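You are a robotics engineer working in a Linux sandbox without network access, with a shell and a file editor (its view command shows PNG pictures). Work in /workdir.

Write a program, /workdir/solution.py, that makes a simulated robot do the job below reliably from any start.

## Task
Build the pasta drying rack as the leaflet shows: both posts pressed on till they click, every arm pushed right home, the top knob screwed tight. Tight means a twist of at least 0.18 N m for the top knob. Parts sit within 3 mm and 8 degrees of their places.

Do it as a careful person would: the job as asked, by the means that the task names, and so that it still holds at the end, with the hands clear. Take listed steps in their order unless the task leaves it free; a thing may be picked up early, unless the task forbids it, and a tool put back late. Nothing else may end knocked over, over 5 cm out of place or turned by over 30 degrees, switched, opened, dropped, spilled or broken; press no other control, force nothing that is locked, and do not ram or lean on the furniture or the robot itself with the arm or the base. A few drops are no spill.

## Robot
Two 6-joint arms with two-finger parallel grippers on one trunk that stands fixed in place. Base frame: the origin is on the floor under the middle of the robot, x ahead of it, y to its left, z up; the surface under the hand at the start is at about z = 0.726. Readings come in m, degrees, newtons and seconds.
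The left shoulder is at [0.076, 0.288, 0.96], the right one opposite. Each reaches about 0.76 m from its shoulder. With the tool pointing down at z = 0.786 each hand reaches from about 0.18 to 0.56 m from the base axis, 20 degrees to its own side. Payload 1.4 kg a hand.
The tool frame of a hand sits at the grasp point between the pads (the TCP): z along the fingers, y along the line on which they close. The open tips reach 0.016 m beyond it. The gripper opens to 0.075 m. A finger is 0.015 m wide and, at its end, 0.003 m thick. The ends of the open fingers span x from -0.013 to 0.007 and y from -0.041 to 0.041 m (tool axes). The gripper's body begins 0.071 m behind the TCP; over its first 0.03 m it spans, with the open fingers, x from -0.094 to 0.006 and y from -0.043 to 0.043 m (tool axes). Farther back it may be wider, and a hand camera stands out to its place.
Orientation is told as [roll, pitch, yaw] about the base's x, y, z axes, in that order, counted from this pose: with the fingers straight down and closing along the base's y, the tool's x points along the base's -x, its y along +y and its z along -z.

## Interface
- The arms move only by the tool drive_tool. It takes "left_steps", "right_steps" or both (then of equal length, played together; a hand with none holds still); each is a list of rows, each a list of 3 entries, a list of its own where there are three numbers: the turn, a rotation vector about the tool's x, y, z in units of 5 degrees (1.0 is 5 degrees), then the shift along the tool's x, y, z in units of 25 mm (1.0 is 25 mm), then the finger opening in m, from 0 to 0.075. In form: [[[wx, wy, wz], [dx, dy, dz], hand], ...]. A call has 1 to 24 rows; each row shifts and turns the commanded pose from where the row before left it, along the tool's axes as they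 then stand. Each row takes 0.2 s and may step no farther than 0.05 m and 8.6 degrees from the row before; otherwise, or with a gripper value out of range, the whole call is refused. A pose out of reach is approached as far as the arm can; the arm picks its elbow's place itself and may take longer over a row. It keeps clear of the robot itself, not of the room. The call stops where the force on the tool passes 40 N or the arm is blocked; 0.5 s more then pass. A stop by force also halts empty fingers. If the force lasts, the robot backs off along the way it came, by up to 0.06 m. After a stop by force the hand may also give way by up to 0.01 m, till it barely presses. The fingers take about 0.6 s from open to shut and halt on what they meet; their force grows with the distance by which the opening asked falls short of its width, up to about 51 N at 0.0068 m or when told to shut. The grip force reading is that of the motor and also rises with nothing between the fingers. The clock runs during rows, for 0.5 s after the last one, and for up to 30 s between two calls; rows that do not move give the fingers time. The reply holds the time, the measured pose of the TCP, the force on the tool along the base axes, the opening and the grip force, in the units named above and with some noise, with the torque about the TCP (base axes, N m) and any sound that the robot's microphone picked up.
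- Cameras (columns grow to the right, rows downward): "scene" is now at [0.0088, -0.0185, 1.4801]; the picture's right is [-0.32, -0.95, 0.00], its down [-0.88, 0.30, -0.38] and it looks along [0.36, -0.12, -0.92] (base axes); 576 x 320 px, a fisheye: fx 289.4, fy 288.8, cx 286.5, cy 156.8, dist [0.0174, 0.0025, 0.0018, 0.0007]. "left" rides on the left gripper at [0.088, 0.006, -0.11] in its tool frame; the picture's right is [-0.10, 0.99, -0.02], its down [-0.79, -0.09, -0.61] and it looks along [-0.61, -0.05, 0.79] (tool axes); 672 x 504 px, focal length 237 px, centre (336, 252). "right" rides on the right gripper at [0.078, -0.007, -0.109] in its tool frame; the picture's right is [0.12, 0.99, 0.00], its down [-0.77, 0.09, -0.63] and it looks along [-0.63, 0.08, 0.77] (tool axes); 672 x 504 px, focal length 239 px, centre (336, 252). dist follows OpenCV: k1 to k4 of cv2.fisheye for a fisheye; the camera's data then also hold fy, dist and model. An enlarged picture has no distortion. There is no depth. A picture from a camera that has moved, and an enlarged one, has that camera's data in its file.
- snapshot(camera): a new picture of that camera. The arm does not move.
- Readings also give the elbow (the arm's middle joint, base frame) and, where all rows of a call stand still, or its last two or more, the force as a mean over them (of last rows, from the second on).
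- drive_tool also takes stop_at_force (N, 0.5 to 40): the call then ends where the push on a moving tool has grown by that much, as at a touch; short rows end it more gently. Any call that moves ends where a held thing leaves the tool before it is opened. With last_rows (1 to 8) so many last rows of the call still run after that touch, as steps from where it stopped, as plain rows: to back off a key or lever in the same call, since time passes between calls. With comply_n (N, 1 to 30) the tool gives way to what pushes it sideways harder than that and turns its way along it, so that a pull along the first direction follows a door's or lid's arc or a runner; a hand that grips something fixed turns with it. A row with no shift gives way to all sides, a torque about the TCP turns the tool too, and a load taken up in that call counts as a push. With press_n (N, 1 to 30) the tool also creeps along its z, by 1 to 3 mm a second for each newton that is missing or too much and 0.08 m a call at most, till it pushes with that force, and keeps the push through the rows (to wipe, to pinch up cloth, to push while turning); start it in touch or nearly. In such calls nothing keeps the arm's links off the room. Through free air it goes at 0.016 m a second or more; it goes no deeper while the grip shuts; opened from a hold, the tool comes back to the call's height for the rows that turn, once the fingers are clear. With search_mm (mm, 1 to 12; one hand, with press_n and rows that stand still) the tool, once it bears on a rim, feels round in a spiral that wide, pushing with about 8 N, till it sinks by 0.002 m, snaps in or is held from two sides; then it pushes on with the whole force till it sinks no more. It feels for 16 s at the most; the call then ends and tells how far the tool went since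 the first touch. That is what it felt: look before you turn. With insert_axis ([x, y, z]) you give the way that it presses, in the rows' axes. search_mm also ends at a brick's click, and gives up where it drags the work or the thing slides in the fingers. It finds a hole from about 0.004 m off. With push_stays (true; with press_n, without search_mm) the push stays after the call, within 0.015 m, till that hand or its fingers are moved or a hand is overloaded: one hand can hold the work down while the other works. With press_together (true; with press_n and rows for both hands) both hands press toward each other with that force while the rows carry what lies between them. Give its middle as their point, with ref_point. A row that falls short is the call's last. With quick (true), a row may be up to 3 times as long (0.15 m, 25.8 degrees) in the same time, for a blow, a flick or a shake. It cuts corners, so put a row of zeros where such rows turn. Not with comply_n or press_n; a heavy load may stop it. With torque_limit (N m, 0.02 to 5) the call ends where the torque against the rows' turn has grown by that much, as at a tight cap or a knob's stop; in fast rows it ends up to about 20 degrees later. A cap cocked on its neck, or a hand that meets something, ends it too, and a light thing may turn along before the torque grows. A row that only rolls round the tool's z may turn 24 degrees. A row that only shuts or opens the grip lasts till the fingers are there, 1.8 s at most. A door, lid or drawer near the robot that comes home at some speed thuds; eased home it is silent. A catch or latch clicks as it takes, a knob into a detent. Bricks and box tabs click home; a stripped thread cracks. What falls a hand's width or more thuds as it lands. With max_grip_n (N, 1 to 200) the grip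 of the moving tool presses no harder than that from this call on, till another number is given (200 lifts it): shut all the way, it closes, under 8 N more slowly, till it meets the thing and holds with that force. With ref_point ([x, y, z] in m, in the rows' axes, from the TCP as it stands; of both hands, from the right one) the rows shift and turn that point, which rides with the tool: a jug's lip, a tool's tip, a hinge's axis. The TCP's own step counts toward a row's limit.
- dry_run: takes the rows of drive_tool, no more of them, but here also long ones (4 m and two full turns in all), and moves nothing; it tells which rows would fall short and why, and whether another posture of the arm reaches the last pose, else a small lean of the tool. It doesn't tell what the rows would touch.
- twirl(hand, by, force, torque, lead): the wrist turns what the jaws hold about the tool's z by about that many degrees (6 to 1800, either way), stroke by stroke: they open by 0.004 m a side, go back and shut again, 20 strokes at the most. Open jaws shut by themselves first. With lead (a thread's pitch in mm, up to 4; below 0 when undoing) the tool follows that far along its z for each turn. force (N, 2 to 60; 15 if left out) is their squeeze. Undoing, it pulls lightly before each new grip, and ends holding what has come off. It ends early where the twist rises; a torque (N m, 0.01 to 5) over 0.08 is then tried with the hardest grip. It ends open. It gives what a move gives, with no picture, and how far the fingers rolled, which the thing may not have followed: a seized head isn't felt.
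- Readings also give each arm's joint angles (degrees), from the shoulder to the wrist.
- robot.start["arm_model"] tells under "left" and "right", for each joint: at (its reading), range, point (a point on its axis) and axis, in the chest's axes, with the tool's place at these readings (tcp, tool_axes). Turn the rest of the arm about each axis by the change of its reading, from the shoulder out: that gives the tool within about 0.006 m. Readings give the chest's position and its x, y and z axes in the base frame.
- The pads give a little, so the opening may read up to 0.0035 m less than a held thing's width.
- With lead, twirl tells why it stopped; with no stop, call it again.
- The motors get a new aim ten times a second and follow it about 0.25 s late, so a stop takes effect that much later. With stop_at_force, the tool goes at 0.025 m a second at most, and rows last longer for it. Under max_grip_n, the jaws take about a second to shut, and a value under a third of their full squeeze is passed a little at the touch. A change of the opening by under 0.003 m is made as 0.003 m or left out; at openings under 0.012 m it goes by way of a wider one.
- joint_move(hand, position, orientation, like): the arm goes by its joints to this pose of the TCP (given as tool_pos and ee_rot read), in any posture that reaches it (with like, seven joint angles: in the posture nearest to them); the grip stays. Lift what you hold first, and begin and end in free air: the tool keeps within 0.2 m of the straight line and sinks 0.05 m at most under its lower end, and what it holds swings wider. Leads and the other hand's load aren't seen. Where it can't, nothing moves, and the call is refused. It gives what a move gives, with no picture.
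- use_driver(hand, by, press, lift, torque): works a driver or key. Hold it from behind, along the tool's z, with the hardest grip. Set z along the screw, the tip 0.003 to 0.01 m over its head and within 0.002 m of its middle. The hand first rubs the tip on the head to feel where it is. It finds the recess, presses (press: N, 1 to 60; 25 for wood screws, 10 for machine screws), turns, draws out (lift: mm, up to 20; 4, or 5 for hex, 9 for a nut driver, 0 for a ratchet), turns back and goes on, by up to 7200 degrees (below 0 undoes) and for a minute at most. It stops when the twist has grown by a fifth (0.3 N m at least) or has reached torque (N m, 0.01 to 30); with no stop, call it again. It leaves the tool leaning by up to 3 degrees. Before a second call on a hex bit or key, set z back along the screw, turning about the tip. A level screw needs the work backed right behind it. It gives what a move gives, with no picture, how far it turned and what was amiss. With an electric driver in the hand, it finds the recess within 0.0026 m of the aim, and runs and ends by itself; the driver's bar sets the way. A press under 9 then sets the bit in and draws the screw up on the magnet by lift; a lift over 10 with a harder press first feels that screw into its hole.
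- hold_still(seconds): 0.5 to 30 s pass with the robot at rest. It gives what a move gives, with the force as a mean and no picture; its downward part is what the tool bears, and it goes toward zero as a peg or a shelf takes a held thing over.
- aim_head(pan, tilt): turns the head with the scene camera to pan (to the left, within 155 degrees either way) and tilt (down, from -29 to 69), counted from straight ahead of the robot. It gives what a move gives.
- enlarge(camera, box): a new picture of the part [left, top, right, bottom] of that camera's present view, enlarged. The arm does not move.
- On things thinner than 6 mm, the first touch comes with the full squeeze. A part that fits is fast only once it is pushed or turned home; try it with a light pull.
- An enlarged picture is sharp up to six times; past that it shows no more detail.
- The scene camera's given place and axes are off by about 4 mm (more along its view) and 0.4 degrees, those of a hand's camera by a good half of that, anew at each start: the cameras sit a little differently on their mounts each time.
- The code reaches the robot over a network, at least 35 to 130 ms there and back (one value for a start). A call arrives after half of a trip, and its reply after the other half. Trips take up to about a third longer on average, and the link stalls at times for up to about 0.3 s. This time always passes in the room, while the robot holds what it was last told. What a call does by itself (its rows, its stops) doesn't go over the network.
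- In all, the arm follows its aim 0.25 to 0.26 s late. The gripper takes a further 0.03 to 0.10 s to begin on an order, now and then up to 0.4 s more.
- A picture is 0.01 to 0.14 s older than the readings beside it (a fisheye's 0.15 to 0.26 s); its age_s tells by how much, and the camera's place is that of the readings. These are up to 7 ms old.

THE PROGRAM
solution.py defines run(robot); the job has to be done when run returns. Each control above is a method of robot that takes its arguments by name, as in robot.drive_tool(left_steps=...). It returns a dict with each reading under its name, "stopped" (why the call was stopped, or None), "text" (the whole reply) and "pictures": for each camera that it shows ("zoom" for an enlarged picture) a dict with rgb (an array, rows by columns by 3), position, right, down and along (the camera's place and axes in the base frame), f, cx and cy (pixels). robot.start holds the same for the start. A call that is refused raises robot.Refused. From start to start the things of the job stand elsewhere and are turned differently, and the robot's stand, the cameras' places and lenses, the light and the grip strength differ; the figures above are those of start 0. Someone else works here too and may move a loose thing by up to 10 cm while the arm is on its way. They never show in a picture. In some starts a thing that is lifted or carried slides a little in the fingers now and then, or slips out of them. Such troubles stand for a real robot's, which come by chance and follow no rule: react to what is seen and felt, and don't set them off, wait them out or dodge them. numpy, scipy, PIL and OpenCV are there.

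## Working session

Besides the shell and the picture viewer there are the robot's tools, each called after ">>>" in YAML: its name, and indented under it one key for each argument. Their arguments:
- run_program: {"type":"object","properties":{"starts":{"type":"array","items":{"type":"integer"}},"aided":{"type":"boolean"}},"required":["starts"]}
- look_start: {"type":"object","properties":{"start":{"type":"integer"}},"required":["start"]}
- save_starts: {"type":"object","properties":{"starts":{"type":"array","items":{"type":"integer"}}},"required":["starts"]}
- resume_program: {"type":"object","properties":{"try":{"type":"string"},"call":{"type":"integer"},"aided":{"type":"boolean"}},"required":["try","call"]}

Start 0 reads:
time_s: 0.0
left_tool_pos: [0.3217, 0.0785, 0.9565]
left_ee_rot: [-0.6, 0.2, -0.6]
left_force: [-0.3, -0.2, -0.7]
left_ft_torque: [-0.02, 0.02, -0.03]
left_width: 0.075
left_grip_force: 0.0
left_joint angles: [35.7, 23.4, 0.0, 81.7, 74.8, 89.4, 35.1]
left_elbow: [0.161, 0.2271, 1.2019]
right_tool_pos: [0.3518, -0.1774, 0.9551]
right_ee_rot: [0.7, 0.0, 0.3]
right_force: [0.7, 0.2, -0.8]
right_ft_torque: [0.0, 0.04, -0.01]
right_width: 0.075
right_grip_force: 0.1
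right_joint angles: [19.8, 18.8, 0.0, 88.3, 72.7, 89.4, 19.5]
right_elbow: [0.159, -0.2639, 1.21]
chest position: [-0.0002, -0.0, 0.96]
chest axes: [[1.0, -0.0003, 0.0], [0.0003, 1.0, 0.0], [0.0, 0.0, 1.0]]
head pan, tilt: [-18.6, 67.6]
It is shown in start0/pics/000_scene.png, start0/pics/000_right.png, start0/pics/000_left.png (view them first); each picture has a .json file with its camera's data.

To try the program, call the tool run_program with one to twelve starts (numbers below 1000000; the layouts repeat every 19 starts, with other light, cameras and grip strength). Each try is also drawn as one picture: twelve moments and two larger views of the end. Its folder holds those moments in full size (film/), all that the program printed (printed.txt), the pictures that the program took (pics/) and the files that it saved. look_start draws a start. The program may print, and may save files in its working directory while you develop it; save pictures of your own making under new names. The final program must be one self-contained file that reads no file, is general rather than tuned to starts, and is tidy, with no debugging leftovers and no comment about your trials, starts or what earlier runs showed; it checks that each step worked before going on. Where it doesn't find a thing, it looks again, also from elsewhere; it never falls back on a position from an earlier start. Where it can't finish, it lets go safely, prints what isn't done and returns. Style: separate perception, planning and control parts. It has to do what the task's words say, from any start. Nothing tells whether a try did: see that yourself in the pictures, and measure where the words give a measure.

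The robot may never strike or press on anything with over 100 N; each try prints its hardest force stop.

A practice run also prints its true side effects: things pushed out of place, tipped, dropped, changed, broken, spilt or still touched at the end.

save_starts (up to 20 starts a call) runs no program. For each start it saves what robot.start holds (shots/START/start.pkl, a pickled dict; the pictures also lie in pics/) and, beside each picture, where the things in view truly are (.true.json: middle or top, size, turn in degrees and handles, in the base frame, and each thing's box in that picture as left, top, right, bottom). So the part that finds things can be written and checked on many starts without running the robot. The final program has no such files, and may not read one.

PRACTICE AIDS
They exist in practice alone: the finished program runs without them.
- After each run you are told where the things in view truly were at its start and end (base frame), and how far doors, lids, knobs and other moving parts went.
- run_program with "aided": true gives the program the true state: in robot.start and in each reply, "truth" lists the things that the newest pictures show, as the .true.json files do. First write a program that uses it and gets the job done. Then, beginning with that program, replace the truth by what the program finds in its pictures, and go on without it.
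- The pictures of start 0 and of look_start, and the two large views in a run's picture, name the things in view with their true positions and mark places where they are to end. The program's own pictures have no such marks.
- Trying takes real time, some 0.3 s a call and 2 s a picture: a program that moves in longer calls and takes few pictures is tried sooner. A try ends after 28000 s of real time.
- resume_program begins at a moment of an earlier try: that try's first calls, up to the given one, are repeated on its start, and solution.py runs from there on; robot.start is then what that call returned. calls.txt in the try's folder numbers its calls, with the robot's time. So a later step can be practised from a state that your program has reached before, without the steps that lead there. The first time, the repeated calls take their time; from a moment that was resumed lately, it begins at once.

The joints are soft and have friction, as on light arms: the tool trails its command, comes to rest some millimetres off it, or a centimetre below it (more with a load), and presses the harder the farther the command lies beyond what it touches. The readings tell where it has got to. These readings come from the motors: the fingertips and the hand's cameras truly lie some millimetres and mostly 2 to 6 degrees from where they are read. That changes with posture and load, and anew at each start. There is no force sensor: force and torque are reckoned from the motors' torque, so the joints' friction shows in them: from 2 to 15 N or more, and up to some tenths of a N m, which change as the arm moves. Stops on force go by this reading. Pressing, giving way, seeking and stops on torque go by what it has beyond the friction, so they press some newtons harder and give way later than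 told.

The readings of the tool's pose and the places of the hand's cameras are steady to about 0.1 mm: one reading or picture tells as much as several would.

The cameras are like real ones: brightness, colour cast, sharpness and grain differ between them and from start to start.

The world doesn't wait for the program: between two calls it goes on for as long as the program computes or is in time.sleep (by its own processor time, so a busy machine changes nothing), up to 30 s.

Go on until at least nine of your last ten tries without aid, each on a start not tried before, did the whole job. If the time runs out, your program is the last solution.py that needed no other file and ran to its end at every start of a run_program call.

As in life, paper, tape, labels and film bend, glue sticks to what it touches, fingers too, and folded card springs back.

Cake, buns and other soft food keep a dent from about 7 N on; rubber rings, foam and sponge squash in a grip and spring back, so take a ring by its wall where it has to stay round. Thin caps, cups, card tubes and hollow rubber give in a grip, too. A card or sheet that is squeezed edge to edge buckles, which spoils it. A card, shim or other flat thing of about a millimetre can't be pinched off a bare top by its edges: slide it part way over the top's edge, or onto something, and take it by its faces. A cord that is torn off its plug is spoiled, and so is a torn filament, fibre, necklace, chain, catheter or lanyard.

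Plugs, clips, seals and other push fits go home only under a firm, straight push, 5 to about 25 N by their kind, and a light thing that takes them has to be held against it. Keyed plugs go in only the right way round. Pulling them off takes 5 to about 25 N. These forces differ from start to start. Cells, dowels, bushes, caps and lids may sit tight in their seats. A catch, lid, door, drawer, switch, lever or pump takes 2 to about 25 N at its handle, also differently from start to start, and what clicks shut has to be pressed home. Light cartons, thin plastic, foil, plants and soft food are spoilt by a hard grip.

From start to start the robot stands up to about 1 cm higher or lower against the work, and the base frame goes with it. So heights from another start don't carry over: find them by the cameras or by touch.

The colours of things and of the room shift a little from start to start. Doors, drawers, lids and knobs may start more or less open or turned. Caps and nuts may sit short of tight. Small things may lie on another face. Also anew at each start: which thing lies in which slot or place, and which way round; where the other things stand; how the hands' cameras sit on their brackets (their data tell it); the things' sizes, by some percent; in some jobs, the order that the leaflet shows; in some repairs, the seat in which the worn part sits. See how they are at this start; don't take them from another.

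```bash
cd /workdir; ls -laR . | head -50; cat start0/pics/*.json; nproc; free -g; python3 -c "import cv2, scipy, numpy; print(cv2.__version__, scipy.__version__, numpy.__version__)"; python3 --version; pip list 2>/dev/null
```

```text
.:
total 16
drwxr-xr-x  4 agent agent 4096 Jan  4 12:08 .
drwxr-xr-x 22 root  root  4096 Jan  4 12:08 ..
drwxr-xr-x  2 agent agent 4096 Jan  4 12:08 pics
drwxr-xr-x  3 agent agent 4096 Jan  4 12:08 start0

./pics:
total 8
drwxr-xr-x 2 agent agent 4096 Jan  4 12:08 .
drwxr-xr-x 4 agent agent 4096 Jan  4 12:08 ..

./start0:
total 12
drwxr-xr-x 3 agent agent 4096 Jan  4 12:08 .
drwxr-xr-x 4 agent agent 4096 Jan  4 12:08 ..
drwxr-xr-x 2 agent agent 4096 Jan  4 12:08 pics

./start0/pics:
total 1104
drwxr-xr-x 2 agent agent   4096 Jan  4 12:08 .
drwxr-xr-x 3 agent agent   4096 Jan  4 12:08 ..
-rw-r--r-- 1 agent agent    197 Jan  1  1970 000_left.json
-rw-r--r-- 1 agent agent 392649 Jan  1  1970 000_left.png
-rw-r--r-- 1 agent agent    197 Jan  1  1970 000_right.json
-rw-r--r-- 1 agent agent 460928 Jan  1  1970 000_right.png
-rw-r--r-- 1 agent agent    275 Jan  1  1970 000_scene.json
-rw-r--r-- 1 agent agent 251282 Jan  1  1970 000_scene.png
{"position": [0.2341, 0.0878, 1.0673], "right": [0.1098, 0.994, 0.0053], "down": [0.7916, -0.0907, 0.6042], "along": [0.601, -0.0621, -0.7968], "f": 236.9, "cx": 336.0, "cy": 252.0, "age_s": 0.049}{"position": [0.2741, -0.1859, 1.063], "right": [-0.1299, 0.9914, 0.0136], "down": [0.7678, 0.0918, 0.634], "along": [0.6274, 0.0929, -0.7731], "f": 238.7, "cx": 336.0, "cy": 252.0, "age_s": 0.022}{"position": [0.0088, -0.0185, 1.4801], "right": [-0.3198, -0.9475, 0.0], "down": [-0.8761, 0.2957, -0.3809], "along": [0.3609, -0.1218, -0.9246], "f": 289.4, "cx": 286.5, "cy": 156.8, "fy": 288.8, "dist": [0.0174, 0.0025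, 0.0018, 0.0007], "model": "fisheye", "age_s": 0.196}2
               total        used        free      shared  buff/cache   available
Mem:               3           0           3           0           0           3
Swap:              0           0           0
4.12.0 1.16.1 2.3.5
Python 3.13.15
```

View /workdir/start0/pics/000_scene.png

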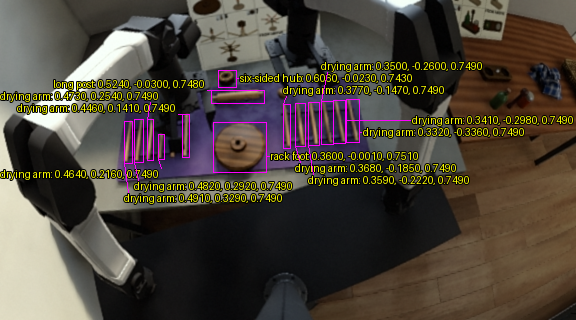

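View /workdir/start0/pics/000_right.png

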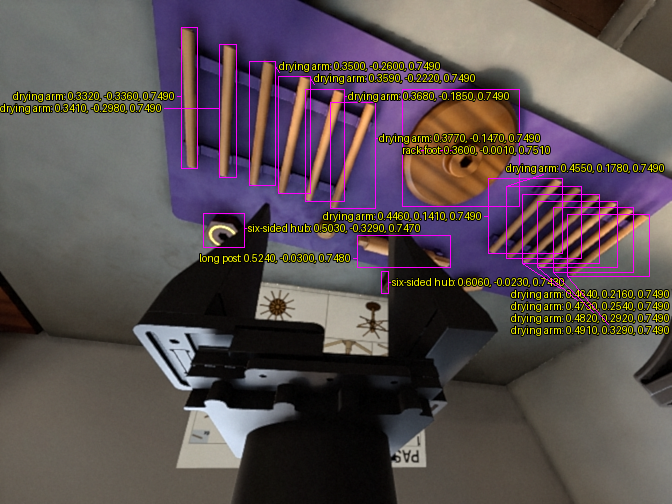

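View /workdir/start0/pics/000_left.png

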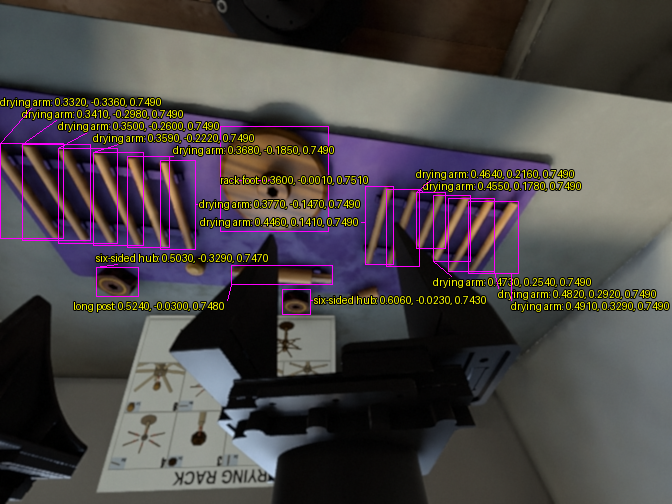

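>>> save_starts:
  starts: [0,1,2,3,4,5,6,7,8,9,10,11,12,13,14,15,16,17,18]

```text
shots/0: start.pkl, pics/000_scene.true.json, pics/000_right.true.json, pics/000_left.true.json
shots/1: start.pkl, pics/000_scene.true.json, pics/000_right.true.json, pics/000_left.true.json
shots/2: start.pkl, pics/000_scene.true.json, pics/000_right.true.json, pics/000_left.true.json
shots/3: start.pkl, pics/000_scene.true.json, pics/000_right.true.json, pics/000_left.true.json
shots/4: start.pkl, pics/000_scene.true.json, pics/000_right.true.json, pics/000_left.true.json
shots/5: start.pkl, pics/000_scene.true.json, pics/000_right.true.json, pics/000_left.true.json
shots/6: start.pkl, pics/000_scene.true.json, pics/000_right.true.json, pics/000_left.true.json
shots/7: start.pkl, pics/000_scene.true.json, pics/000_right.true.json, pics/000_left.true.json
shots/8: start.pkl, pics/000_scene.true.json, pics/000_right.true.json, pics/000_left.true.json
shots/9: start.pkl, pics/000_scene.true.json, pics/000_right.true.json, pics/000_left.true.json
shots/10: start.pkl, pics/000_scene.true.json, pics/000_right.true.json, pics/000_left.true.json
shots/11: start.pkl, pics/000_scene.true.json, pics/000_right.true.json, pics/000_left.true.json
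shots/12: start.pkl, pics/000_scene.true.json, pics/000_right.true.json, pics/000_left.true.json
shots/13: start.pkl, pics/000_scene.true.json, pics/000_right.true.json, pics/000_left.true.json
shots/14: start.pkl, pics/000_scene.true.json, pics/000_right.true.json, pics/000_left.true.json
shots/15: start.pkl, pics/000_scene.true.json, pics/000_right.true.json, pics/000_left.true.json
shots/16: start.pkl, pics/000_scene.true.json, pics/000_right.true.json, pics/000_left.true.json
shots/17: start.pkl, pics/000_scene.true.json, pics/000_right.true.json, pics/000_left.true.json
shots/18: start.pkl, pics/000_scene.true.json, pics/000_right.true.json, pics/000_left.true.json
```

>>> look_start:
  start: 1

```text
time_s: 0.0
left_tool_pos: [0.314, 0.3602, 0.9608]
left_ee_rot: [0.6, 1.0, 0.6]
left_force: [-0.4, -0.6, -0.6]
left_ft_torque: [0.05, 0.0, 0.02]
left_width: 0.075
left_grip_force: 0.1
left_joint angles: [-11.0, 8.0, 0.0, 100.6, 72.3, 90.8, -10.5]
left_elbow: [0.116, 0.311, 1.2211]
right_tool_pos: [0.2852, -0.3697, 0.9991]
right_ee_rot: [0.3, -0.4, 0.9]
right_force: [-0.2, 0.1, 0.0]
right_ft_torque: [0.01, -0.01, 0.03]
right_width: 0.075
right_grip_force: 0.0
right_joint angles: [-14.6, 1.0, 0.0, 99.1, 79.5, 89.6, -15.5]
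right_elbow: [0.0841, -0.3058, 1.2239]
chest position: [-0.0, 0.0, 0.9601]
chest axes: [[1.0, 0.0, 0.0], [0.0, 1.0, 0.0], [0.0, 0.0, 1.0]]
head pan, tilt: [-29.2, 59.0]
pictures: runs/002_start1/pics/000_scene.png, runs/002_start1/pics/000_right.png, runs/002_start1/pics/000_left.png
```

```bash
cd /workdir; ls shots/0 shots/0/pics; cat shots/0/pics/000_scene.true.json; echo; cat shots/0/pics/000_left.true.json; python3 -c "
import pickle
d=pickle.load(open('shots/0/start.pkl','rb'))
for k,v in d.items():
    if k=='pictures':
        for c,p in v.items(): print(c,{a:(b if a!='rgb' else b.shape) for a,b in p.items()})
    else: print(k,repr(v))
"
```

```text
shots/0:
pics
start.pkl

shots/0/pics:
000_left.json
000_left.png
000_left.true.json
000_right.json
000_right.png
000_right.true.json
000_scene.json
000_scene.png
000_scene.true.json
{"time_s": 0.0, "things": [{"name": "rack foot", "centre": [0.36, -0.001, 0.751], "size": [0.148, 0.148, 0.031], "yaw": -114.0, "tilt": 0, "foot_top_z": [0.735, 0.766], "box": [213, 122, 266, 172]}, {"name": "six-sided hub", "centre": [0.606, -0.023, 0.743], "size": [0.052, 0.06, 0.024], "yaw": -156.0, "tilt": 11, "foot_top_z": [0.724, 0.762], "box": [218, 70, 236, 87]}, {"name": "drying arm", "centre": [0.446, 0.141, 0.749], "size": [0.139, 0.011, 0.011], "yaw": 167.0, "tilt": 0, "foot_top_z": [0.743, 0.754], "box": [182, 114, 189, 157]}, {"name": "drying arm", "centre": [0.455, 0.178, 0.749], "size": [0.139, 0.011, 0.011], "yaw": 167.0, "tilt": 0, "foot_top_z": [0.743, 0.754]}, {"name": "drying arm", "centre": [0.464, 0.216, 0.749], "size": [0.139, 0.011, 0.011], "yaw": 167.0, "tilt": 0, "foot_top_z": [0.743, 0.754], "box": [158, 134, 164, 159]}, {"name": "drying arm", "centre": [0.473, 0.254, 0.749], "size": [0.139, 0.011, 0.011], "yaw":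 167.0, "tilt": 0, "foot_top_z": [0.743, 0.754], "box": [147, 119, 153, 160]}, {"name": "drying arm", "centre": [0.482, 0.292, 0.749], "size": [0.139, 0.011, 0.011], "yaw": 167.0, "tilt": 0, "foot_top_z": [0.743, 0.754], "box": [134, 119, 143, 162]}, {"name": "drying arm", "centre": [0.491, 0.329, 0.749], "size": [0.139, 0.011, 0.011], "yaw": 167.0, "tilt": 0, "foot_top_z": [0.743, 0.754], "box": [124, 121, 132, 163]}, {"name": "six-sided hub", "centre": [0.503, -0.329, 0.747], "size": [0.052, 0.06, 0.024], "yaw": -67.0, "tilt": 0, "foot_top_z": [0.735, 0.759]}, {"name": "drying arm", "centre": [0.377, -0.147, 0.749], "size": [0.139, 0.011, 0.011], "yaw": 167.0, "tilt": 0, "foot_top_z": [0.743, 0.754], "box": [283, 104, 290, 148]}, {"name": "drying arm", "centre": [0.368, -0.185, 0.749], "size": [0.139, 0.011, 0.011], "yaw": 167.0, "tilt": 0, "foot_top_z": [0.743, 0.754], "box": [295, 103, 305, 146]}, {"name": "drying arm", "centre": [0.359, -0.222, 0.749], "size": [0.139, 0.011, 0.011], "yaw": 167.0, "tilt": 0, "foot_top_z": [0.743, 0.754], "box": [308, 102, 319, 145]}, {"name": "drying arm", "centre": [0.35, -0.26, 0.749], "size": [0.139, 0.011, 0.011], "yaw": 167.0, "tilt": 0, "foot_top_z": [0.743, 0.754], "box": [321, 101, 333, 144]}, {"name": "drying arm", "centre": [0.341, -0.298, 0.749], "size": [0.139, 0.011, 0.011], "yaw": 167.0, "tilt": 0, "foot_top_z": [0.743, 0.754], "box": [333, 100, 345, 143]}, {"name": "drying arm", "centre": [0.332, -0.336, 0.749], "size": [0.139, 0.011, 0.011], "yaw": 167.0, "tilt": 0, "foot_top_z": [0.743, 0.754], "box": [346, 99, 359, 142]}, {"name": "long post", "centre": [0.524, -0.03, 0.748], "size": [0.026, 0.026, 0.177], "yaw": 167.0, "tilt": 90, "foot_top_z": [0.735, 0.761], "box": [211, 90, 264, 103]}]}
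{"time_s": 0.0, "things": [{"name": "rack foot", "centre": [0.36, -0.001, 0.751], "size": [0.148, 0.148, 0.031], "yaw": -114.0, "tilt": 0, "foot_top_z": [0.735, 0.766], "box": [220, 126, 328, 231]}, {"name": "six-sided hub", "centre": [0.606, -0.023, 0.743], "size": [0.052, 0.06, 0.024], "yaw": -156.0, "tilt": 11, "foot_top_z": [0.724, 0.762], "box": [282, 289, 310, 314]}, {"name": "drying arm", "centre": [0.446, 0.141, 0.749], "size": [0.139, 0.011, 0.011], "yaw": 167.0, "tilt": 0, "foot_top_z": [0.743, 0.754], "box": [365, 186, 393, 264]}, {"name": "drying arm", "centre": [0.455, 0.178, 0.749], "size": [0.139, 0.011, 0.011], "yaw": 167.0, "tilt": 0, "foot_top_z": [0.743, 0.754], "box": [386, 189, 419, 266]}, {"name": "drying arm", "centre": [0.464, 0.216, 0.749], "size": [0.139, 0.011, 0.011], "yaw": 167.0, "tilt": 0, "foot_top_z": [0.743, 0.754], "box": [416, 192, 445, 248]}, {"name": "drying arm", "centre": [0.473, 0.254, 0.749], "size": [0.139, 0.011, 0.011], "yaw": 167.0, "tilt": 0, "foot_top_z": [0.743, 0.754], "box": [433, 195, 470, 261]}, {"name": "drying arm", "centre": [0.482, 0.292, 0.749], "size": [0.139, 0.011, 0.011], "yaw": 167.0, "tilt": 0, "foot_top_z": [0.743, 0.754], "box": [448, 198, 494, 271]}, {"name": "drying arm", "centre": [0.491, 0.329, 0.749], "size": [0.139, 0.011, 0.011], "yaw": 167.0, "tilt": 0, "foot_top_z": [0.743, 0.754], "box": [468, 201, 518, 273]}, {"name": "six-sided hub", "centre": [0.503, -0.329, 0.747], "size": [0.052, 0.06, 0.024], "yaw": -67.0, "tilt": 0, "foot_top_z": [0.735, 0.759], "box": [96, 267, 138, 296]}, {"name": "drying arm", "centre": [0.377, -0.147, 0.749], "size": [0.139, 0.011, 0.011], "yaw": 167.0, "tilt": 0, "foot_top_z": [0.743, 0.754], "box": [160, 160, 195, 249]}, {"name": "drying arm", "centre": [0.368, -0.185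, 0.749], "size": [0.139, 0.011, 0.011], "yaw": 167.0, "tilt": 0, "foot_top_z": [0.743, 0.754], "box": [127, 156, 169, 247]}, {"name": "drying arm", "centre": [0.359, -0.222, 0.749], "size": [0.139, 0.011, 0.011], "yaw": 167.0, "tilt": 0, "foot_top_z": [0.743, 0.754], "box": [93, 152, 143, 245]}, {"name": "drying arm", "centre": [0.35, -0.26, 0.749], "size": [0.139, 0.011, 0.011], "yaw": 167.0, "tilt": 0, "foot_top_z": [0.743, 0.754], "box": [58, 148, 117, 243]}, {"name": "drying arm", "centre": [0.341, -0.298, 0.749], "size": [0.139, 0.011, 0.011], "yaw": 167.0, "tilt": 0, "foot_top_z": [0.743, 0.754], "box": [22, 144, 90, 240]}, {"name": "drying arm", "centre": [0.332, -0.336, 0.749], "size": [0.139, 0.011, 0.011], "yaw": 167.0, "tilt": 0, "foot_top_z": [0.743, 0.754], "box": [0, 143, 63, 238]}, {"name": "long post", "centre": [0.524, -0.03, 0.748], "size": [0.026, 0.026, 0.177], "yaw": 167.0, "tilt": 90, "foot_top_z": [0.735, 0.761], "box": [231, 265, 332, 284]}]}stopped None
text 'time_s: 0.0\nleft_tool_pos: [0.3217, 0.0785, 0.9565]\nleft_ee_rot: [-0.6, 0.2, -0.6]\nleft_force: [-0.3, -0.2, -0.7]\nleft_ft_torque: [-0.02, 0.02, -0.03]\nleft_width: 0.075\nleft_grip_force: 0.0\nleft_joint angles: [35.7, 23.4, 0.0, 81.7, 74.8, 89.4, 35.1]\nleft_elbow: [0.161, 0.2271, 1.2019]\nright_tool_pos: [0.3518, -0.1774, 0.9551]\nright_ee_rot: [0.7, 0.0, 0.3]\nright_force: [0.7, 0.2, -0.8]\nright_ft_torque: [0.0, 0.04, -0.01]\nright_width: 0.075\nright_grip_force: 0.1\nright_joint angles: [19.8, 18.8, 0.0, 88.3, 72.7, 89.4, 19.5]\nright_elbow: [0.159, -0.2639, 1.21]\nchest position: [-0.0002, -0.0, 0.96]\nchest axes: [[1.0, -0.0003, 0.0], [0.0003, 1.0, 0.0], [0.0, 0.0, 1.0]]\nhead pan, tilt: [-18.6, 67.6]'
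time_s 0.0
left_tool_pos [0.3217, 0.0785, 0.9565]
left_ee_rot [-0.6, 0.2, -0.6]
left_force [-0.3, -0.2, -0.7]
left_ft_torque [-0.02, 0.02, -0.03]
left_width 0.075
left_grip_force 0.0
left_joint angles [35.7, 23.4, 0.0, 81.7, 74.8, 89.4, 35.1]
left_elbow [0.161, 0.2271, 1.2019]
right_tool_pos [0.3518, -0.1774, 0.9551]
right_ee_rot [0.7, 0.0, 0.3]
right_force [0.7, 0.2, -0.8]
right_ft_torque [0.0, 0.04, -0.01]
right_width 0.075
right_grip_force 0.1
right_joint angles [19.8, 18.8, 0.0, 88.3, 72.7, 89.4, 19.5]
right_elbow [0.159, -0.2639, 1.21]
chest position [-0.0002, -0.0, 0.96]
chest axes [[1.0, -0.0003, 0.0], [0.0003, 1.0, 0.0], [0.0, 0.0, 1.0]]
head pan, tilt [-18.6, 67.6]
scene {'position': array([ 0.0088, -0.0185,  1.4801]), 'right': array([-0.3198, -0.9475,  0.    ]), 'down': array([-0.8761,  0.2957, -0.3809]), 'along': array([ 0.3609, -0.1218, -0.9246]), 'f': 289.4, 'cx': 286.5, 'cy': 156.8, 'fy': 288.8, 'dist': array([0.0174, 0.0025, 0.0018, 0.0007]), 'model': 'fisheye', 'age_s': 0.196, 'rgb': (320, 576, 3)}
right {'position': array([ 0.2741, -0.1859,  1.063 ]), 'right': array([-0.1299,  0.9914,  0.0136]), 'down': array([0.7678, 0.0918, 0.634 ]), 'along': array([ 0.6274,  0.0929, -0.7731]), 'f': 238.7, 'cx': 336.0, 'cy': 252.0, 'age_s': 0.022, 'rgb': (504, 672, 3)}
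left {'position': array([0.2341, 0.0878, 1.0673]), 'right': array([0.1098, 0.994 , 0.0053]), 'down': array([ 0.7916, -0.0907,  0.6042]), 'along': array([ 0.601 , -0.0621, -0.7968]), 'f': 236.9, 'cx': 336.0, 'cy': 252.0, 'age_s': 0.049, 'rgb': (504, 672, 3)}
arm_model {'left': {'at': [35.7, 23.39, 0.0, 81.66, 74.79, 89.4, 35.09], 'range': [[-148.0, 173.0], [-88.0, 118.0], [0.0, 0.0], [2.0, 175.0], [-88.0, 88.0], [2.0, 178.0], [-118.0, 118.0]], 'point': [[0.06, 0.3, -0.0409], [0.0762, 0.2883, 0.0], [0.0762, 0.2883, 0.0], [0.1613, 0.2272, 0.2423], [0.3661, 0.08, 0.2367], [0.3984, 0.0568, 0.1628], [0.3662, 0.0795, 0.1274]], 'axis': [[0.0, 0.0, -1.0], [0.5836, 0.8121, 0.0], [0.0, 0.0, 0.0], [0.5836, 0.8121, 0.0], [0.5836, 0.8121, 0.0], [0.8121, -0.5836, 0.003], [0.0037, 0.0103, 0.9999]], 'slides': [False, False, False, False, False, False, False], 'tcp': [0.3217, 0.0787, -0.0035], 'tool_axes': [[-0.9999, 0.0108, 0.0036], [0.0107, 0.9999, -0.0103], [-0.0037, -0.0103, -0.9999]]}, 'right': {'at': [19.83, 18.77, 0.0, 88.28, 72.73, 89.36, 19.49], 'range': [[-148.0, 173.0], [-88.0, 118.0], [0.0, 0.0], [2.0, 175.0], [-88.0, 88.0], [2.0, 178.0], [-118.0, 118.0]], 'point': [[0.06, -0.3, -0.0409], [0.0788, -0.2932, 0.0], [0.0788, -0.2932, 0.0], [0.1587, -0.2644, 0.25], [0.3956, -0.179, 0.2355], [0.4331, -0.1655, 0.1617], [0.3959, -0.1785, 0.1262]], 'axis': [[0.0, 0.0, 1.0], [-0.3392, 0.9407, 0.0], [0.0, 0.0, 0.0], [-0.3392, 0.9407, 0.0], [-0.3392, 0.9407, 0.0], [-0.9407, -0.3392, -0.0041], [0.0, 0.0118, -0.9999]], 'slides': [False, False, False, False, False, False, False], 'tcp': [0.3519, -0.1772, -0.0048], 'tool_axes': [[-1.0, -0.0059, -0.0001], [-0.0059, 0.9999, 0.0118], [0.0, 0.0118, -0.9999]]}}
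```

View /workdir/runs/002_start1/pics/000_scene.png

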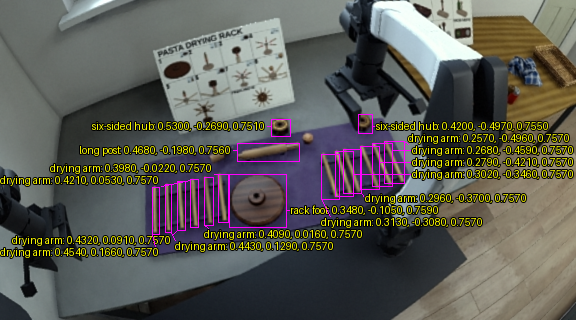

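```bash
cd /workdir; mkdir -p dev view; cat > dev/montage.py <<'E'
import pickle,numpy as np,cv2,json
ims=[]
for s in range(19):
    d=pickle.load(open(f'shots/{s}/start.pkl','rb'))
    im=d['pictures']['scene']['rgb'][:,:,::-1].copy()
    cv2.putText(im,str(s),(5,25),0,1,(0,255,255),2)
    ims.append(im)
    th={}
    for c in ['scene','left','right']:
        for t in json.load(open(f'shots/{s}/pics/000_{c}.true.json'))['things']:
            th[(t['name'],tuple(t['centre']))]=t
    print('start',s,d['head pan, tilt'],d['left_tool_pos'],d['right_tool_pos'])
    arms=[t for t in th.values() if t['name']=='drying arm']
    print('   arms',len(arms),arms[0]['size'],arms[0]['yaw'],arms[0]['foot_top_z'],min(a['centre'][1] for a in arms),max(a['centre'][1] for a in arms))
    for t in th.values():
        if t['name']!='drying arm': print('   ',t['name'],t['centre'],t['size'],t['yaw'],t['tilt'],t['foot_top_z'])
ims.append(ims[0]*0)
cv2.imwrite('view/m1.png',np.vstack([np.hstack(ims[i:i+3]) for i in range(0,9,3)]))
cv2.imwrite('view/m2.png',np.vstack([np.hstack(ims[i:i+3]) for i in range(9,18,3)]))
E
python3 dev/montage.py
cat > solution.py <<'E'
import numpy as np
def run(robot):
    r=robot.aim_head(pan=-10,tilt=42)
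    print(r['text'])
    print(r['pictures'].keys())
    r=robot.snapshot(camera='scene')
    for box in ([200,70,400,230],[210,90,300,150],[280,90,370,150],[210,140,300,200],[280,140,370,200]):
        r=robot.enlarge(camera='scene',box=box)
        print(r['text'],{k:(v if k!='rgb' else v.shape) for k,v in r['pictures']['zoom'].items()})
E
```

```text
start 0 [-18.6, 67.6] [0.3217, 0.0785, 0.9565] [0.3518, -0.1774, 0.9551]
   arms 12 [0.139, 0.011, 0.011] 167.0 [0.743, 0.754] -0.336 0.329
    rack foot [0.36, -0.001, 0.751] [0.148, 0.148, 0.031] -114.0 0 [0.735, 0.766]
    six-sided hub [0.606, -0.023, 0.743] [0.052, 0.06, 0.024] -156.0 11 [0.724, 0.762]
    six-sided hub [0.503, -0.329, 0.747] [0.052, 0.06, 0.024] -67.0 0 [0.735, 0.759]
    long post [0.524, -0.03, 0.748] [0.026, 0.026, 0.177] 167.0 90 [0.735, 0.761]
start 1 [-29.2, 59.0] [0.314, 0.3602, 0.9608] [0.2852, -0.3697, 0.9991]
   arms 12 [0.14, 0.011, 0.011] 163.0 [0.752, 0.763] -0.496 0.166
    rack foot [0.348, -0.105, 0.759] [0.149, 0.149, 0.032] 73.0 0 [0.743, 0.775]
    six-sided hub [0.53, -0.269, 0.751] [0.052, 0.06, 0.024] -111.0 10 [0.733, 0.769]
    six-sided hub [0.42, -0.497, 0.755] [0.052, 0.06, 0.024] -42.0 0 [0.743, 0.767]
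    long post [0.468, -0.198, 0.756] [0.026, 0.026, 0.179] -16.0 90 [0.743, 0.769]
start 2 [5.5, 68.8] [0.3022, 0.3104, 0.9957] [0.3039, -0.3845, 0.9519]
   arms 12 [0.14, 0.011, 0.011] -161.0 [0.744, 0.755] -0.166 0.488
    rack foot [0.304, 0.129, 0.752] [0.15, 0.15, 0.032] -24.0 0 [0.736, 0.768]
    six-sided hub [0.389, 0.441, 0.748] [0.052, 0.06, 0.024] -113.0 0 [0.736, 0.76]
    six-sided hub [0.552, -0.066, 0.748] [0.052, 0.06, 0.024] 59.0 0 [0.736, 0.76]
    long post [0.446, 0.199, 0.749] [0.026, 0.026, 0.179] 19.0 90 [0.736, 0.762]
start 3 [-27.4, 61.1] [0.2679, 0.0592, 0.9962] [0.326, -0.2892, 0.9581]
   arms 12 [0.148, 0.012, 0.012] 166.0 [0.748, 0.759] -0.432 0.276
    rack foot [0.268, -0.024, 0.756] [0.158, 0.158, 0.034] 29.0 0 [0.739, 0.772]
    six-sided hub [0.564, 0.165, 0.752] [0.055, 0.064, 0.026] 67.0 0 [0.739, 0.765]
    six-sided hub [0.452, -0.411, 0.748] [0.055, 0.064, 0.026] -8.0 14 [0.729, 0.768]
    long post [0.452, -0.108, 0.752] [0.027, 0.027, 0.189] 166.0 90 [0.739, 0.766]
start 4 [2.2, 66.6] [0.2708, -0.0313, 0.9629] [0.3238, -0.3913, 0.9599]
   arms 12 [0.141, 0.011, 0.011] 170.0 [0.748, 0.759] -0.458 0.226
    rack foot [0.251, -0.113, 0.756] [0.151, 0.151, 0.032] 86.0 0 [0.74, 0.772]
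    six-sided hub [0.502, 0.149, 0.752] [0.053, 0.061, 0.024] 141.0 0 [0.74, 0.764]
    six-sided hub [0.404, -0.468, 0.752] [0.053, 0.061, 0.024] -119.0 0 [0.74, 0.764]
    long post [0.418, -0.137, 0.753] [0.026, 0.026, 0.181] 169.0 90 [0.74, 0.766]
start 5 [29.3, 39.1] [0.3092, 0.2481, 0.9668] [0.3822, -0.431, 0.9487]
   arms 12 [0.141, 0.011, 0.011] -166.0 [0.733, 0.744] -0.208 0.467
    rack foot [0.35, 0.126, 0.741] [0.15, 0.15, 0.032] -168.0 0 [0.725, 0.757]
    six-sided hub [0.471, 0.466, 0.737] [0.053, 0.061, 0.024] 71.0 0 [0.725, 0.749]
    six-sided hub [0.687, 0.073, 0.728] [0.053, 0.061, 0.024] -170.0 0 [0.716, 0.74]
    long post [0.511, 0.158, 0.738] [0.026, 0.026, 0.18] -166.0 90 [0.725, 0.751]
start 6 [-21.5, 68.8] [0.3187, 0.0903, 0.9478] [0.3108, -0.2422, 1.0138]
   arms 12 [0.149, 0.012, 0.012] -177.0 [0.735, 0.747] -0.433 0.301
    rack foot [0.294, -0.028, 0.743] [0.159, 0.159, 0.034] -176.0 0 [0.727, 0.76]
    six-sided hub [0.471, 0.249, 0.735] [0.056, 0.064, 0.026] -112.0 12 [0.714, 0.756]
    six-sided hub [0.5, -0.308, 0.736] [0.056, 0.064, 0.026] -12.0 13 [0.716, 0.756]
    long post [0.407, -0.059, 0.74] [0.027, 0.027, 0.191] -177.0 90 [0.727, 0.754]
start 7 [-34.2, 68.8] [0.2696, 0.0177, 0.9858] [0.3653, -0.2639, 0.9507]
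   arms 12 [0.148, 0.012, 0.012] -1.0 [0.739, 0.751] -0.414 0.316
    rack foot [0.291, -0.078, 0.747] [0.158, 0.158, 0.034] 176.0 0 [0.731, 0.764]
    six-sided hub [0.49, 0.233, 0.743] [0.055, 0.064, 0.026] 96.0 0 [0.731, 0.756]
    six-sided hub [0.464, -0.331, 0.743] [0.055, 0.064, 0.026] 114.0 0 [0.731, 0.756]
    long post [0.429, -0.05, 0.744] [0.027, 0.027, 0.189] -180.0 90 [0.731, 0.758]
start 8 [15.0, 49.9] [0.3361, 0.2046, 0.9453] [0.2595, -0.0772, 0.9974]
   arms 12 [0.14, 0.011, 0.011] -172.0 [0.735, 0.746] -0.264 0.419
    rack foot [0.337, 0.07, 0.743] [0.149, 0.149, 0.032] -85.0 0 [0.727, 0.758]
    six-sided hub [0.497, 0.373, 0.73] [0.052, 0.06, 0.024] -113.0 0 [0.718, 0.742]
    six-sided hub [0.558, -0.131, 0.735] [0.052, 0.06, 0.024] -15.0 11 [0.716, 0.753]
    long post [0.447, 0.094, 0.74] [0.026, 0.026, 0.179] -171.0 90 [0.727, 0.753]
start 9 [27.5, 51.9] [0.2872, 0.1754, 1.0016] [0.2887, -0.4173, 0.9535]
   arms 12 [0.147, 0.011, 0.011] -164.0 [0.745, 0.756] -0.209 0.485
    rack foot [0.38, 0.124, 0.753] [0.156, 0.156, 0.033] -2.0 0 [0.736, 0.769]
    six-sided hub [0.477, 0.519, 0.749] [0.055, 0.063, 0.025] -78.0 0 [0.736, 0.761]
    six-sided hub [0.686, -0.209, 0.749] [0.055, 0.063, 0.025] -15.0 0 [0.736, 0.761]
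    long post [0.572, 0.172, 0.749] [0.027, 0.027, 0.188] 50.0 90 [0.736, 0.763]
start 10 [-21.5, 57.3] [0.2634, 0.0744, 0.9818] [0.276, -0.1877, 1.0092]
   arms 12 [0.142, 0.011, 0.011] 178.0 [0.743, 0.755] -0.384 0.301
    rack foot [0.296, -0.091, 0.751] [0.152, 0.152, 0.032] -139.0 0 [0.735, 0.767]
    six-sided hub [0.456, 0.365, 0.738] [0.053, 0.061, 0.025] -89.0 0 [0.726, 0.75]
    six-sided hub [0.585, -0.322, 0.738] [0.053, 0.061, 0.025] -157.0 0 [0.726, 0.75]
    long post [0.499, -0.054, 0.748] [0.026, 0.026, 0.182] 180.0 90 [0.735, 0.761]
start 11 [1.6, 68.8] [0.297, 0.4022, 0.9571] [0.341, -0.2803, 0.9605]
   arms 12 [0.145, 0.011, 0.011] 171.0 [0.749, 0.761] -0.436 0.273
    rack foot [0.336, -0.074, 0.757] [0.155, 0.155, 0.033] 144.0 0 [0.741, 0.774]
    six-sided hub [0.578, -0.024, 0.75] [0.054, 0.063, 0.025] 126.0 13 [0.729, 0.772]
    six-sided hub [0.495, -0.377, 0.753] [0.054, 0.063, 0.025] 27.0 0 [0.741, 0.766]
    long post [0.493, -0.1, 0.754] [0.027, 0.027, 0.186] -9.0 90 [0.741, 0.768]
start 12 [-1.9, 58.8] [0.3314, 0.2552, 1.0155] [0.2703, -0.0236, 0.9607]
   arms 12 [0.149, 0.012, 0.012] 10.0 [0.749, 0.76] -0.231 0.493
    rack foot [0.315, 0.119, 0.757] [0.159, 0.159, 0.034] 151.0 0 [0.74, 0.774]
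    six-sided hub [0.462, 0.42, 0.753] [0.056, 0.064, 0.026] 73.0 0 [0.74, 0.766]
    six-sided hub [0.602, -0.134, 0.749] [0.056, 0.064, 0.026] 161.0 11 [0.728, 0.769]
    long post [0.471, 0.151, 0.754] [0.027, 0.027, 0.191] 8.0 90 [0.74, 0.767]
start 13 [33.4, 68.8] [0.3457, 0.1898, 0.948] [0.3246, -0.0734, 0.9486]
   arms 12 [0.144, 0.011, 0.011] 0.0 [0.736, 0.747] -0.284 0.425
    rack foot [0.434, 0.064, 0.744] [0.153, 0.153, 0.033] 35.0 0 [0.727, 0.76]
    six-sided hub [0.642, 0.145, 0.737] [0.054, 0.062, 0.025] -83.0 13 [0.717, 0.757]
    six-sided hub [0.647, -0.07, 0.736] [0.054, 0.062, 0.025] -100.0 12 [0.717, 0.756]
    long post [0.571, 0.071, 0.741] [0.026, 0.026, 0.184] -180.0 90 [0.727, 0.754]
start 14 [-15.7, 68.8] [0.3177, 0.0967, 0.9459] [0.3171, -0.2335, 0.9444]
   arms 12 [0.145, 0.011, 0.011] 168.0 [0.733, 0.745] -0.356 0.343
    rack foot [0.359, -0.046, 0.741] [0.154, 0.154, 0.033] 94.0 0 [0.725, 0.758]
    six-sided hub [0.583, 0.257, 0.737] [0.054, 0.062, 0.025] 61.0 0 [0.725, 0.75]
    six-sided hub [0.447, -0.404, 0.737] [0.054, 0.062, 0.025] -61.0 0 [0.725, 0.75]
    long post [0.511, -0.031, 0.738] [0.027, 0.027, 0.185] -12.0 90 [0.725, 0.752]
start 15 [3.6, 68.8] [0.334, 0.2107, 0.9506] [0.3186, -0.0993, 0.9514]
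   arms 12 [0.148, 0.012, 0.012] -168.0 [0.74, 0.751] -0.301 0.414
    rack foot [0.244, 0.078, 0.748] [0.158, 0.158, 0.034] 105.0 0 [0.731, 0.764]
    six-sided hub [0.449, 0.412, 0.744] [0.055, 0.064, 0.026] 90.0 0 [0.731, 0.756]
    six-sided hub [0.544, -0.215, 0.744] [0.055, 0.064, 0.026] -53.0 0 [0.731, 0.756]
    long post [0.465, 0.095, 0.744] [0.027, 0.027, 0.189] 79.0 90 [0.731, 0.758]
start 16 [-3.0, 68.8] [0.2951, 0.1547, 1.0069] [0.3113, -0.1132, 0.9566]
   arms 12 [0.147, 0.012, 0.012] -170.0 [0.745, 0.756] -0.314 0.413
    rack foot [0.251, 0.048, 0.753] [0.157, 0.157, 0.033] 20.0 0 [0.736, 0.769]
    six-sided hub [0.5, 0.338, 0.744] [0.055, 0.064, 0.026] 176.0 12 [0.726, 0.763]
    six-sided hub [0.466, -0.195, 0.749] [0.055, 0.064, 0.026] 63.0 0 [0.736, 0.761]
    long post [0.424, 0.051, 0.749] [0.027, 0.027, 0.189] -179.0 90 [0.736, 0.763]
start 17 [22.8, 67.0] [0.2584, 0.4677, 0.9591] [0.2681, -0.4559, 1.0153]
   arms 12 [0.14, 0.011, 0.011] 174.0 [0.749, 0.76] -0.325 0.361
    rack foot [0.455, 0.075, 0.756] [0.149, 0.149, 0.032] 80.0 0 [0.74, 0.772]
    six-sided hub [0.641, 0.253, 0.752] [0.052, 0.06, 0.024] 39.0 0 [0.74, 0.765]
    six-sided hub [0.608, -0.201, 0.752] [0.052, 0.06, 0.024] 22.0 0 [0.74, 0.765]
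    long post [0.603, 0.006, 0.753] [0.026, 0.026, 0.179] 174.0 90 [0.74, 0.766]
start 18 [-3.5, 63.5] [0.2641, 0.0616, 0.958] [0.349, -0.2562, 0.9574]
   arms 12 [0.147, 0.012, 0.012] -171.0 [0.746, 0.758] -0.41 0.306
    rack foot [0.337, -0.034, 0.754] [0.157, 0.157, 0.033] 89.0 0 [0.737, 0.771]
    six-sided hub [0.511, 0.241, 0.75] [0.055, 0.063, 0.025] 101.0 0 [0.737, 0.763]
    six-sided hub [0.609, -0.294, 0.75] [0.055, 0.063, 0.025] -68.0 0 [0.737, 0.763]
    long post [0.518, -0.033, 0.751] [0.027, 0.027, 0.188] 8.0 90 [0.737, 0.764]
```

>>> run_program:
  starts: [1]

```text
start 1: the program ran to its end; ended at 2 s after 7 calls; force stops 0; side effects: none; picture: runs/003_start1/film.png
truly, at the start (base frame, m): rack foot middle [0.348, -0.105, 0.759], turned 73.0 degrees; six-sided hub middle [0.53, -0.269, 0.751], turned -111.0 degrees; drying arm middle [0.398, -0.022, 0.757], turned 163.0 degrees; drying arm middle [0.409, 0.016, 0.757], turned 163.0 degrees; drying arm middle [0.421, 0.053, 0.757], turned 163.0 degrees; drying arm middle [0.432, 0.091, 0.757], turned -16.0 degrees; drying arm middle [0.443, 0.129, 0.757], turned 163.0 degrees; drying arm middle [0.454, 0.166, 0.757], turned 163.0 degrees; six-sided hub middle [0.42, -0.497, 0.755], turned -42.0 degrees; drying arm middle [0.313, -0.308, 0.757], turned 163.0 degrees; drying arm middle [0.302, -0.346, 0.757], turned 163.0 degrees; drying arm middle [0.296, -0.37, 0.757], turned 163.0 degrees; drying arm middle [0.279, -0.421, 0.757], turned 163.0 degrees; drying arm middle [0.268, -0.459, 0.757], turned -16.0 degrees; drying arm middle [0.257, -0.496, 0.757], turned 163.0 degrees; long post middle [0.468, -0.198, 0.756], turned -16.0 degrees
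truly, at the end (base frame, m): rack foot middle [0.348, -0.105, 0.759], turned 73.0 degrees; six-sided hub middle [0.53, -0.269, 0.751], turned -111.0 degrees; drying arm middle [0.398, -0.022, 0.757], turned 163.0 degrees; drying arm middle [0.409, 0.016, 0.757], turned 163.0 degrees; drying arm middle [0.421, 0.053, 0.757], turned 163.0 degrees; drying arm middle [0.432, 0.091, 0.757], turned -16.0 degrees; drying arm middle [0.443, 0.129, 0.757], turned 163.0 degrees; drying arm middle [0.454, 0.166, 0.757], turned 163.0 degrees; six-sided hub middle [0.42, -0.497, 0.755], turned -42.0 degrees; drying arm middle [0.313, -0.308, 0.757], turned 163.0 degrees; drying arm middle [0.302, -0.346, 0.757], turned 163.0 degrees; drying arm middle [0.296, -0.37, 0.757], turned 163.0 degrees; drying arm middle [0.279, -0.421, 0.757], turned 163.0 degrees; drying arm middle [0.268, -0.459, 0.757], turned -16.0 degrees; drying arm middle [0.257, -0.496, 0.757], turned 163.0 degrees; long post middle [0.468, -0.198, 0.756], turned -16.0 degrees
time_s: 1.3
left_tool_pos: [0.3139, 0.3602, 0.9608]
left_ee_rot: [0.6, 1.1, 0.6]
left_force: [0.2, 0.1, -0.2]
left_ft_torque: [-0.03, 0.03, 0.01]
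left_width: 0.075
left_grip_force: 0.2
left_joint angles: [-11.0, 8.0, 0.0, 100.6, 72.4, 90.8, -10.5]
left_elbow: [0.116, 0.311, 1.2211]
right_tool_pos: [0.2853, -0.3695, 0.9991]
right_ee_rot: [0.3, -0.4, 1.0]
right_force: [-0.8, 0.2, 0.2]
right_ft_torque: [0.0, 0.01, 0.02]
right_width: 0.075
right_grip_force: 0.1
right_joint angles: [-14.5, 1.0, 0.0, 99.1, 79.5, 89.6, -15.5]
right_elbow: [0.0841, -0.3058, 1.2239]
chest position: [-0.0, 0.0, 0.9601]
chest axes: [[1.0, 0.0, 0.0], [0.0, 1.0, 0.0], [0.0, 0.0, 1.0]]
head pan, tilt: [-10.1, 42.0]
dict_keys([])
2.69 times; it has an f, cx and cy of its own {'position': array([ 0.0372, -0.0148,  1.5126]), 'right': array([-0.175 , -0.9846,  0.    ]), 'down': array([-0.6583,  0.117 , -0.7436]), 'along': array([ 0.7321, -0.1301, -0.6686]), 'f': 823.8, 'cx': 277.7, 'cy': 320.4, 'age_s': 0.178, 'rgb': (576, 576, 3)}
6.12 times; it has an f, cx and cy of its own {'position': array([ 0.0372, -0.0148,  1.5126]), 'right': array([-0.175 , -0.9846,  0.    ]), 'down': array([-0.6583,  0.117 , -0.7436]), 'along': array([ 0.7322, -0.1301, -0.6686]), 'f': 1873.9, 'cx': 554.9, 'cy': 548.2, 'age_s': 0.205, 'rgb': (576, 576, 3)}
6.19 times; it has an f, cx and cy of its own {'position': array([ 0.0372, -0.0148,  1.5126]), 'right': array([-0.175 , -0.9846,  0.    ]), 'down': array([-0.6583,  0.117 , -0.7436]), 'along': array([ 0.7322, -0.1301, -0.6686]), 'f': 1895.9, 'cx': 104.9, 'cy': 549.5, 'age_s': 0.199, 'rgb': (576, 576, 3)}
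6.20 times; it has an f, cx and cy of its own {'position': array([ 0.0372, -0.0148,  1.5126]), 'right': array([-0.1749, -0.9846,  0.    ]), 'down': array([-0.6583,  0.117 , -0.7436]), 'along': array([ 0.7322, -0.1301, -0.6686]), 'f': 1898.8, 'cx': 555.5, 'cy': 228.4, 'age_s': 0.192, 'rgb': (576, 576, 3)}
6.27 times; it has an f, cx and cy of its own {'position': array([ 0.0372, -0.0148,  1.5126]), 'right': array([-0.1749, -0.9846,  0.    ]), 'down': array([-0.6583,  0.117 , -0.7436]), 'along': array([ 0.7322, -0.1301, -0.6686]), 'f': 1918.5, 'cx': 105.2, 'cy': 228.6, 'age_s': 0.186, 'rgb': (576, 576, 3)}
```

View /workdir/view/m1.png

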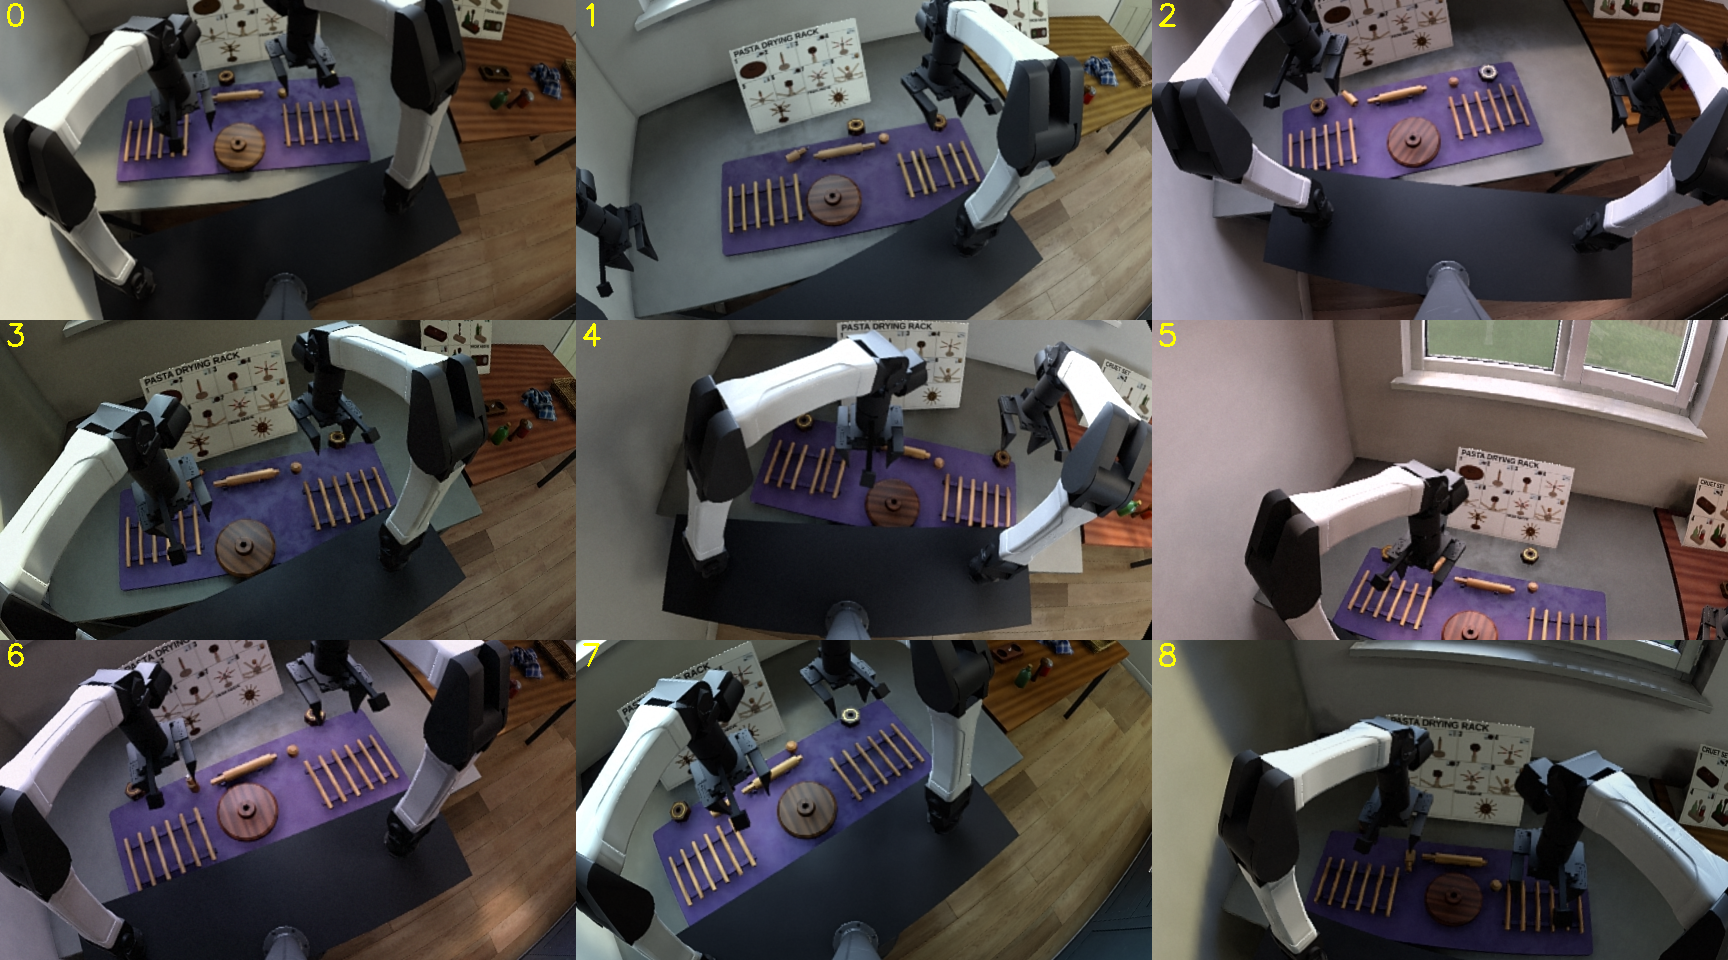

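```bash
cd /workdir; ls runs/003_start1 runs/003_start1/*/; cat runs/003_start1/calls.txt; python3 -c "
import cv2,glob,numpy as np
f=sorted(glob.glob('runs/003_start1/pics/*zoom*.png'));print(f)
i=[cv2.imread(x) for x in f]
cv2.imwrite('view/a.png',np.vstack([np.hstack(i[1:3]),np.hstack(i[3:5])]))
"
```

```text
runs/003_start1:
calls.txt
film
film.png
pics
printed.txt
solution.py

runs/003_start1/film/:
00_0s.png
01_0s.png
02_0s.png
03_1s.png
04_1s.png
05_1s.png
06_1s.png
07_1s.png
08_1s.png
09_2s.png
10_2s.png
11_2s.png

runs/003_start1/pics/:
000_left.json
000_left.png
000_right.json
000_right.png
000_scene.json
000_scene.png
002_scene.json
002_scene.png
003_zoom.json
003_zoom.png
004_zoom.json
004_zoom.png
005_zoom.json
005_zoom.png
006_zoom.json
006_zoom.png
007_zoom.json
007_zoom.png
1 1.3 s aim_head
2 1.3 s snapshot
3 1.4 s enlarge
4 1.4 s enlarge
5 1.5 s enlarge
6 1.6 s enlarge
7 1.6 s enlarge
['runs/003_start1/pics/003_zoom.png', 'runs/003_start1/pics/004_zoom.png', 'runs/003_start1/pics/005_zoom.png', 'runs/003_start1/pics/006_zoom.png', 'runs/003_start1/pics/007_zoom.png']
```

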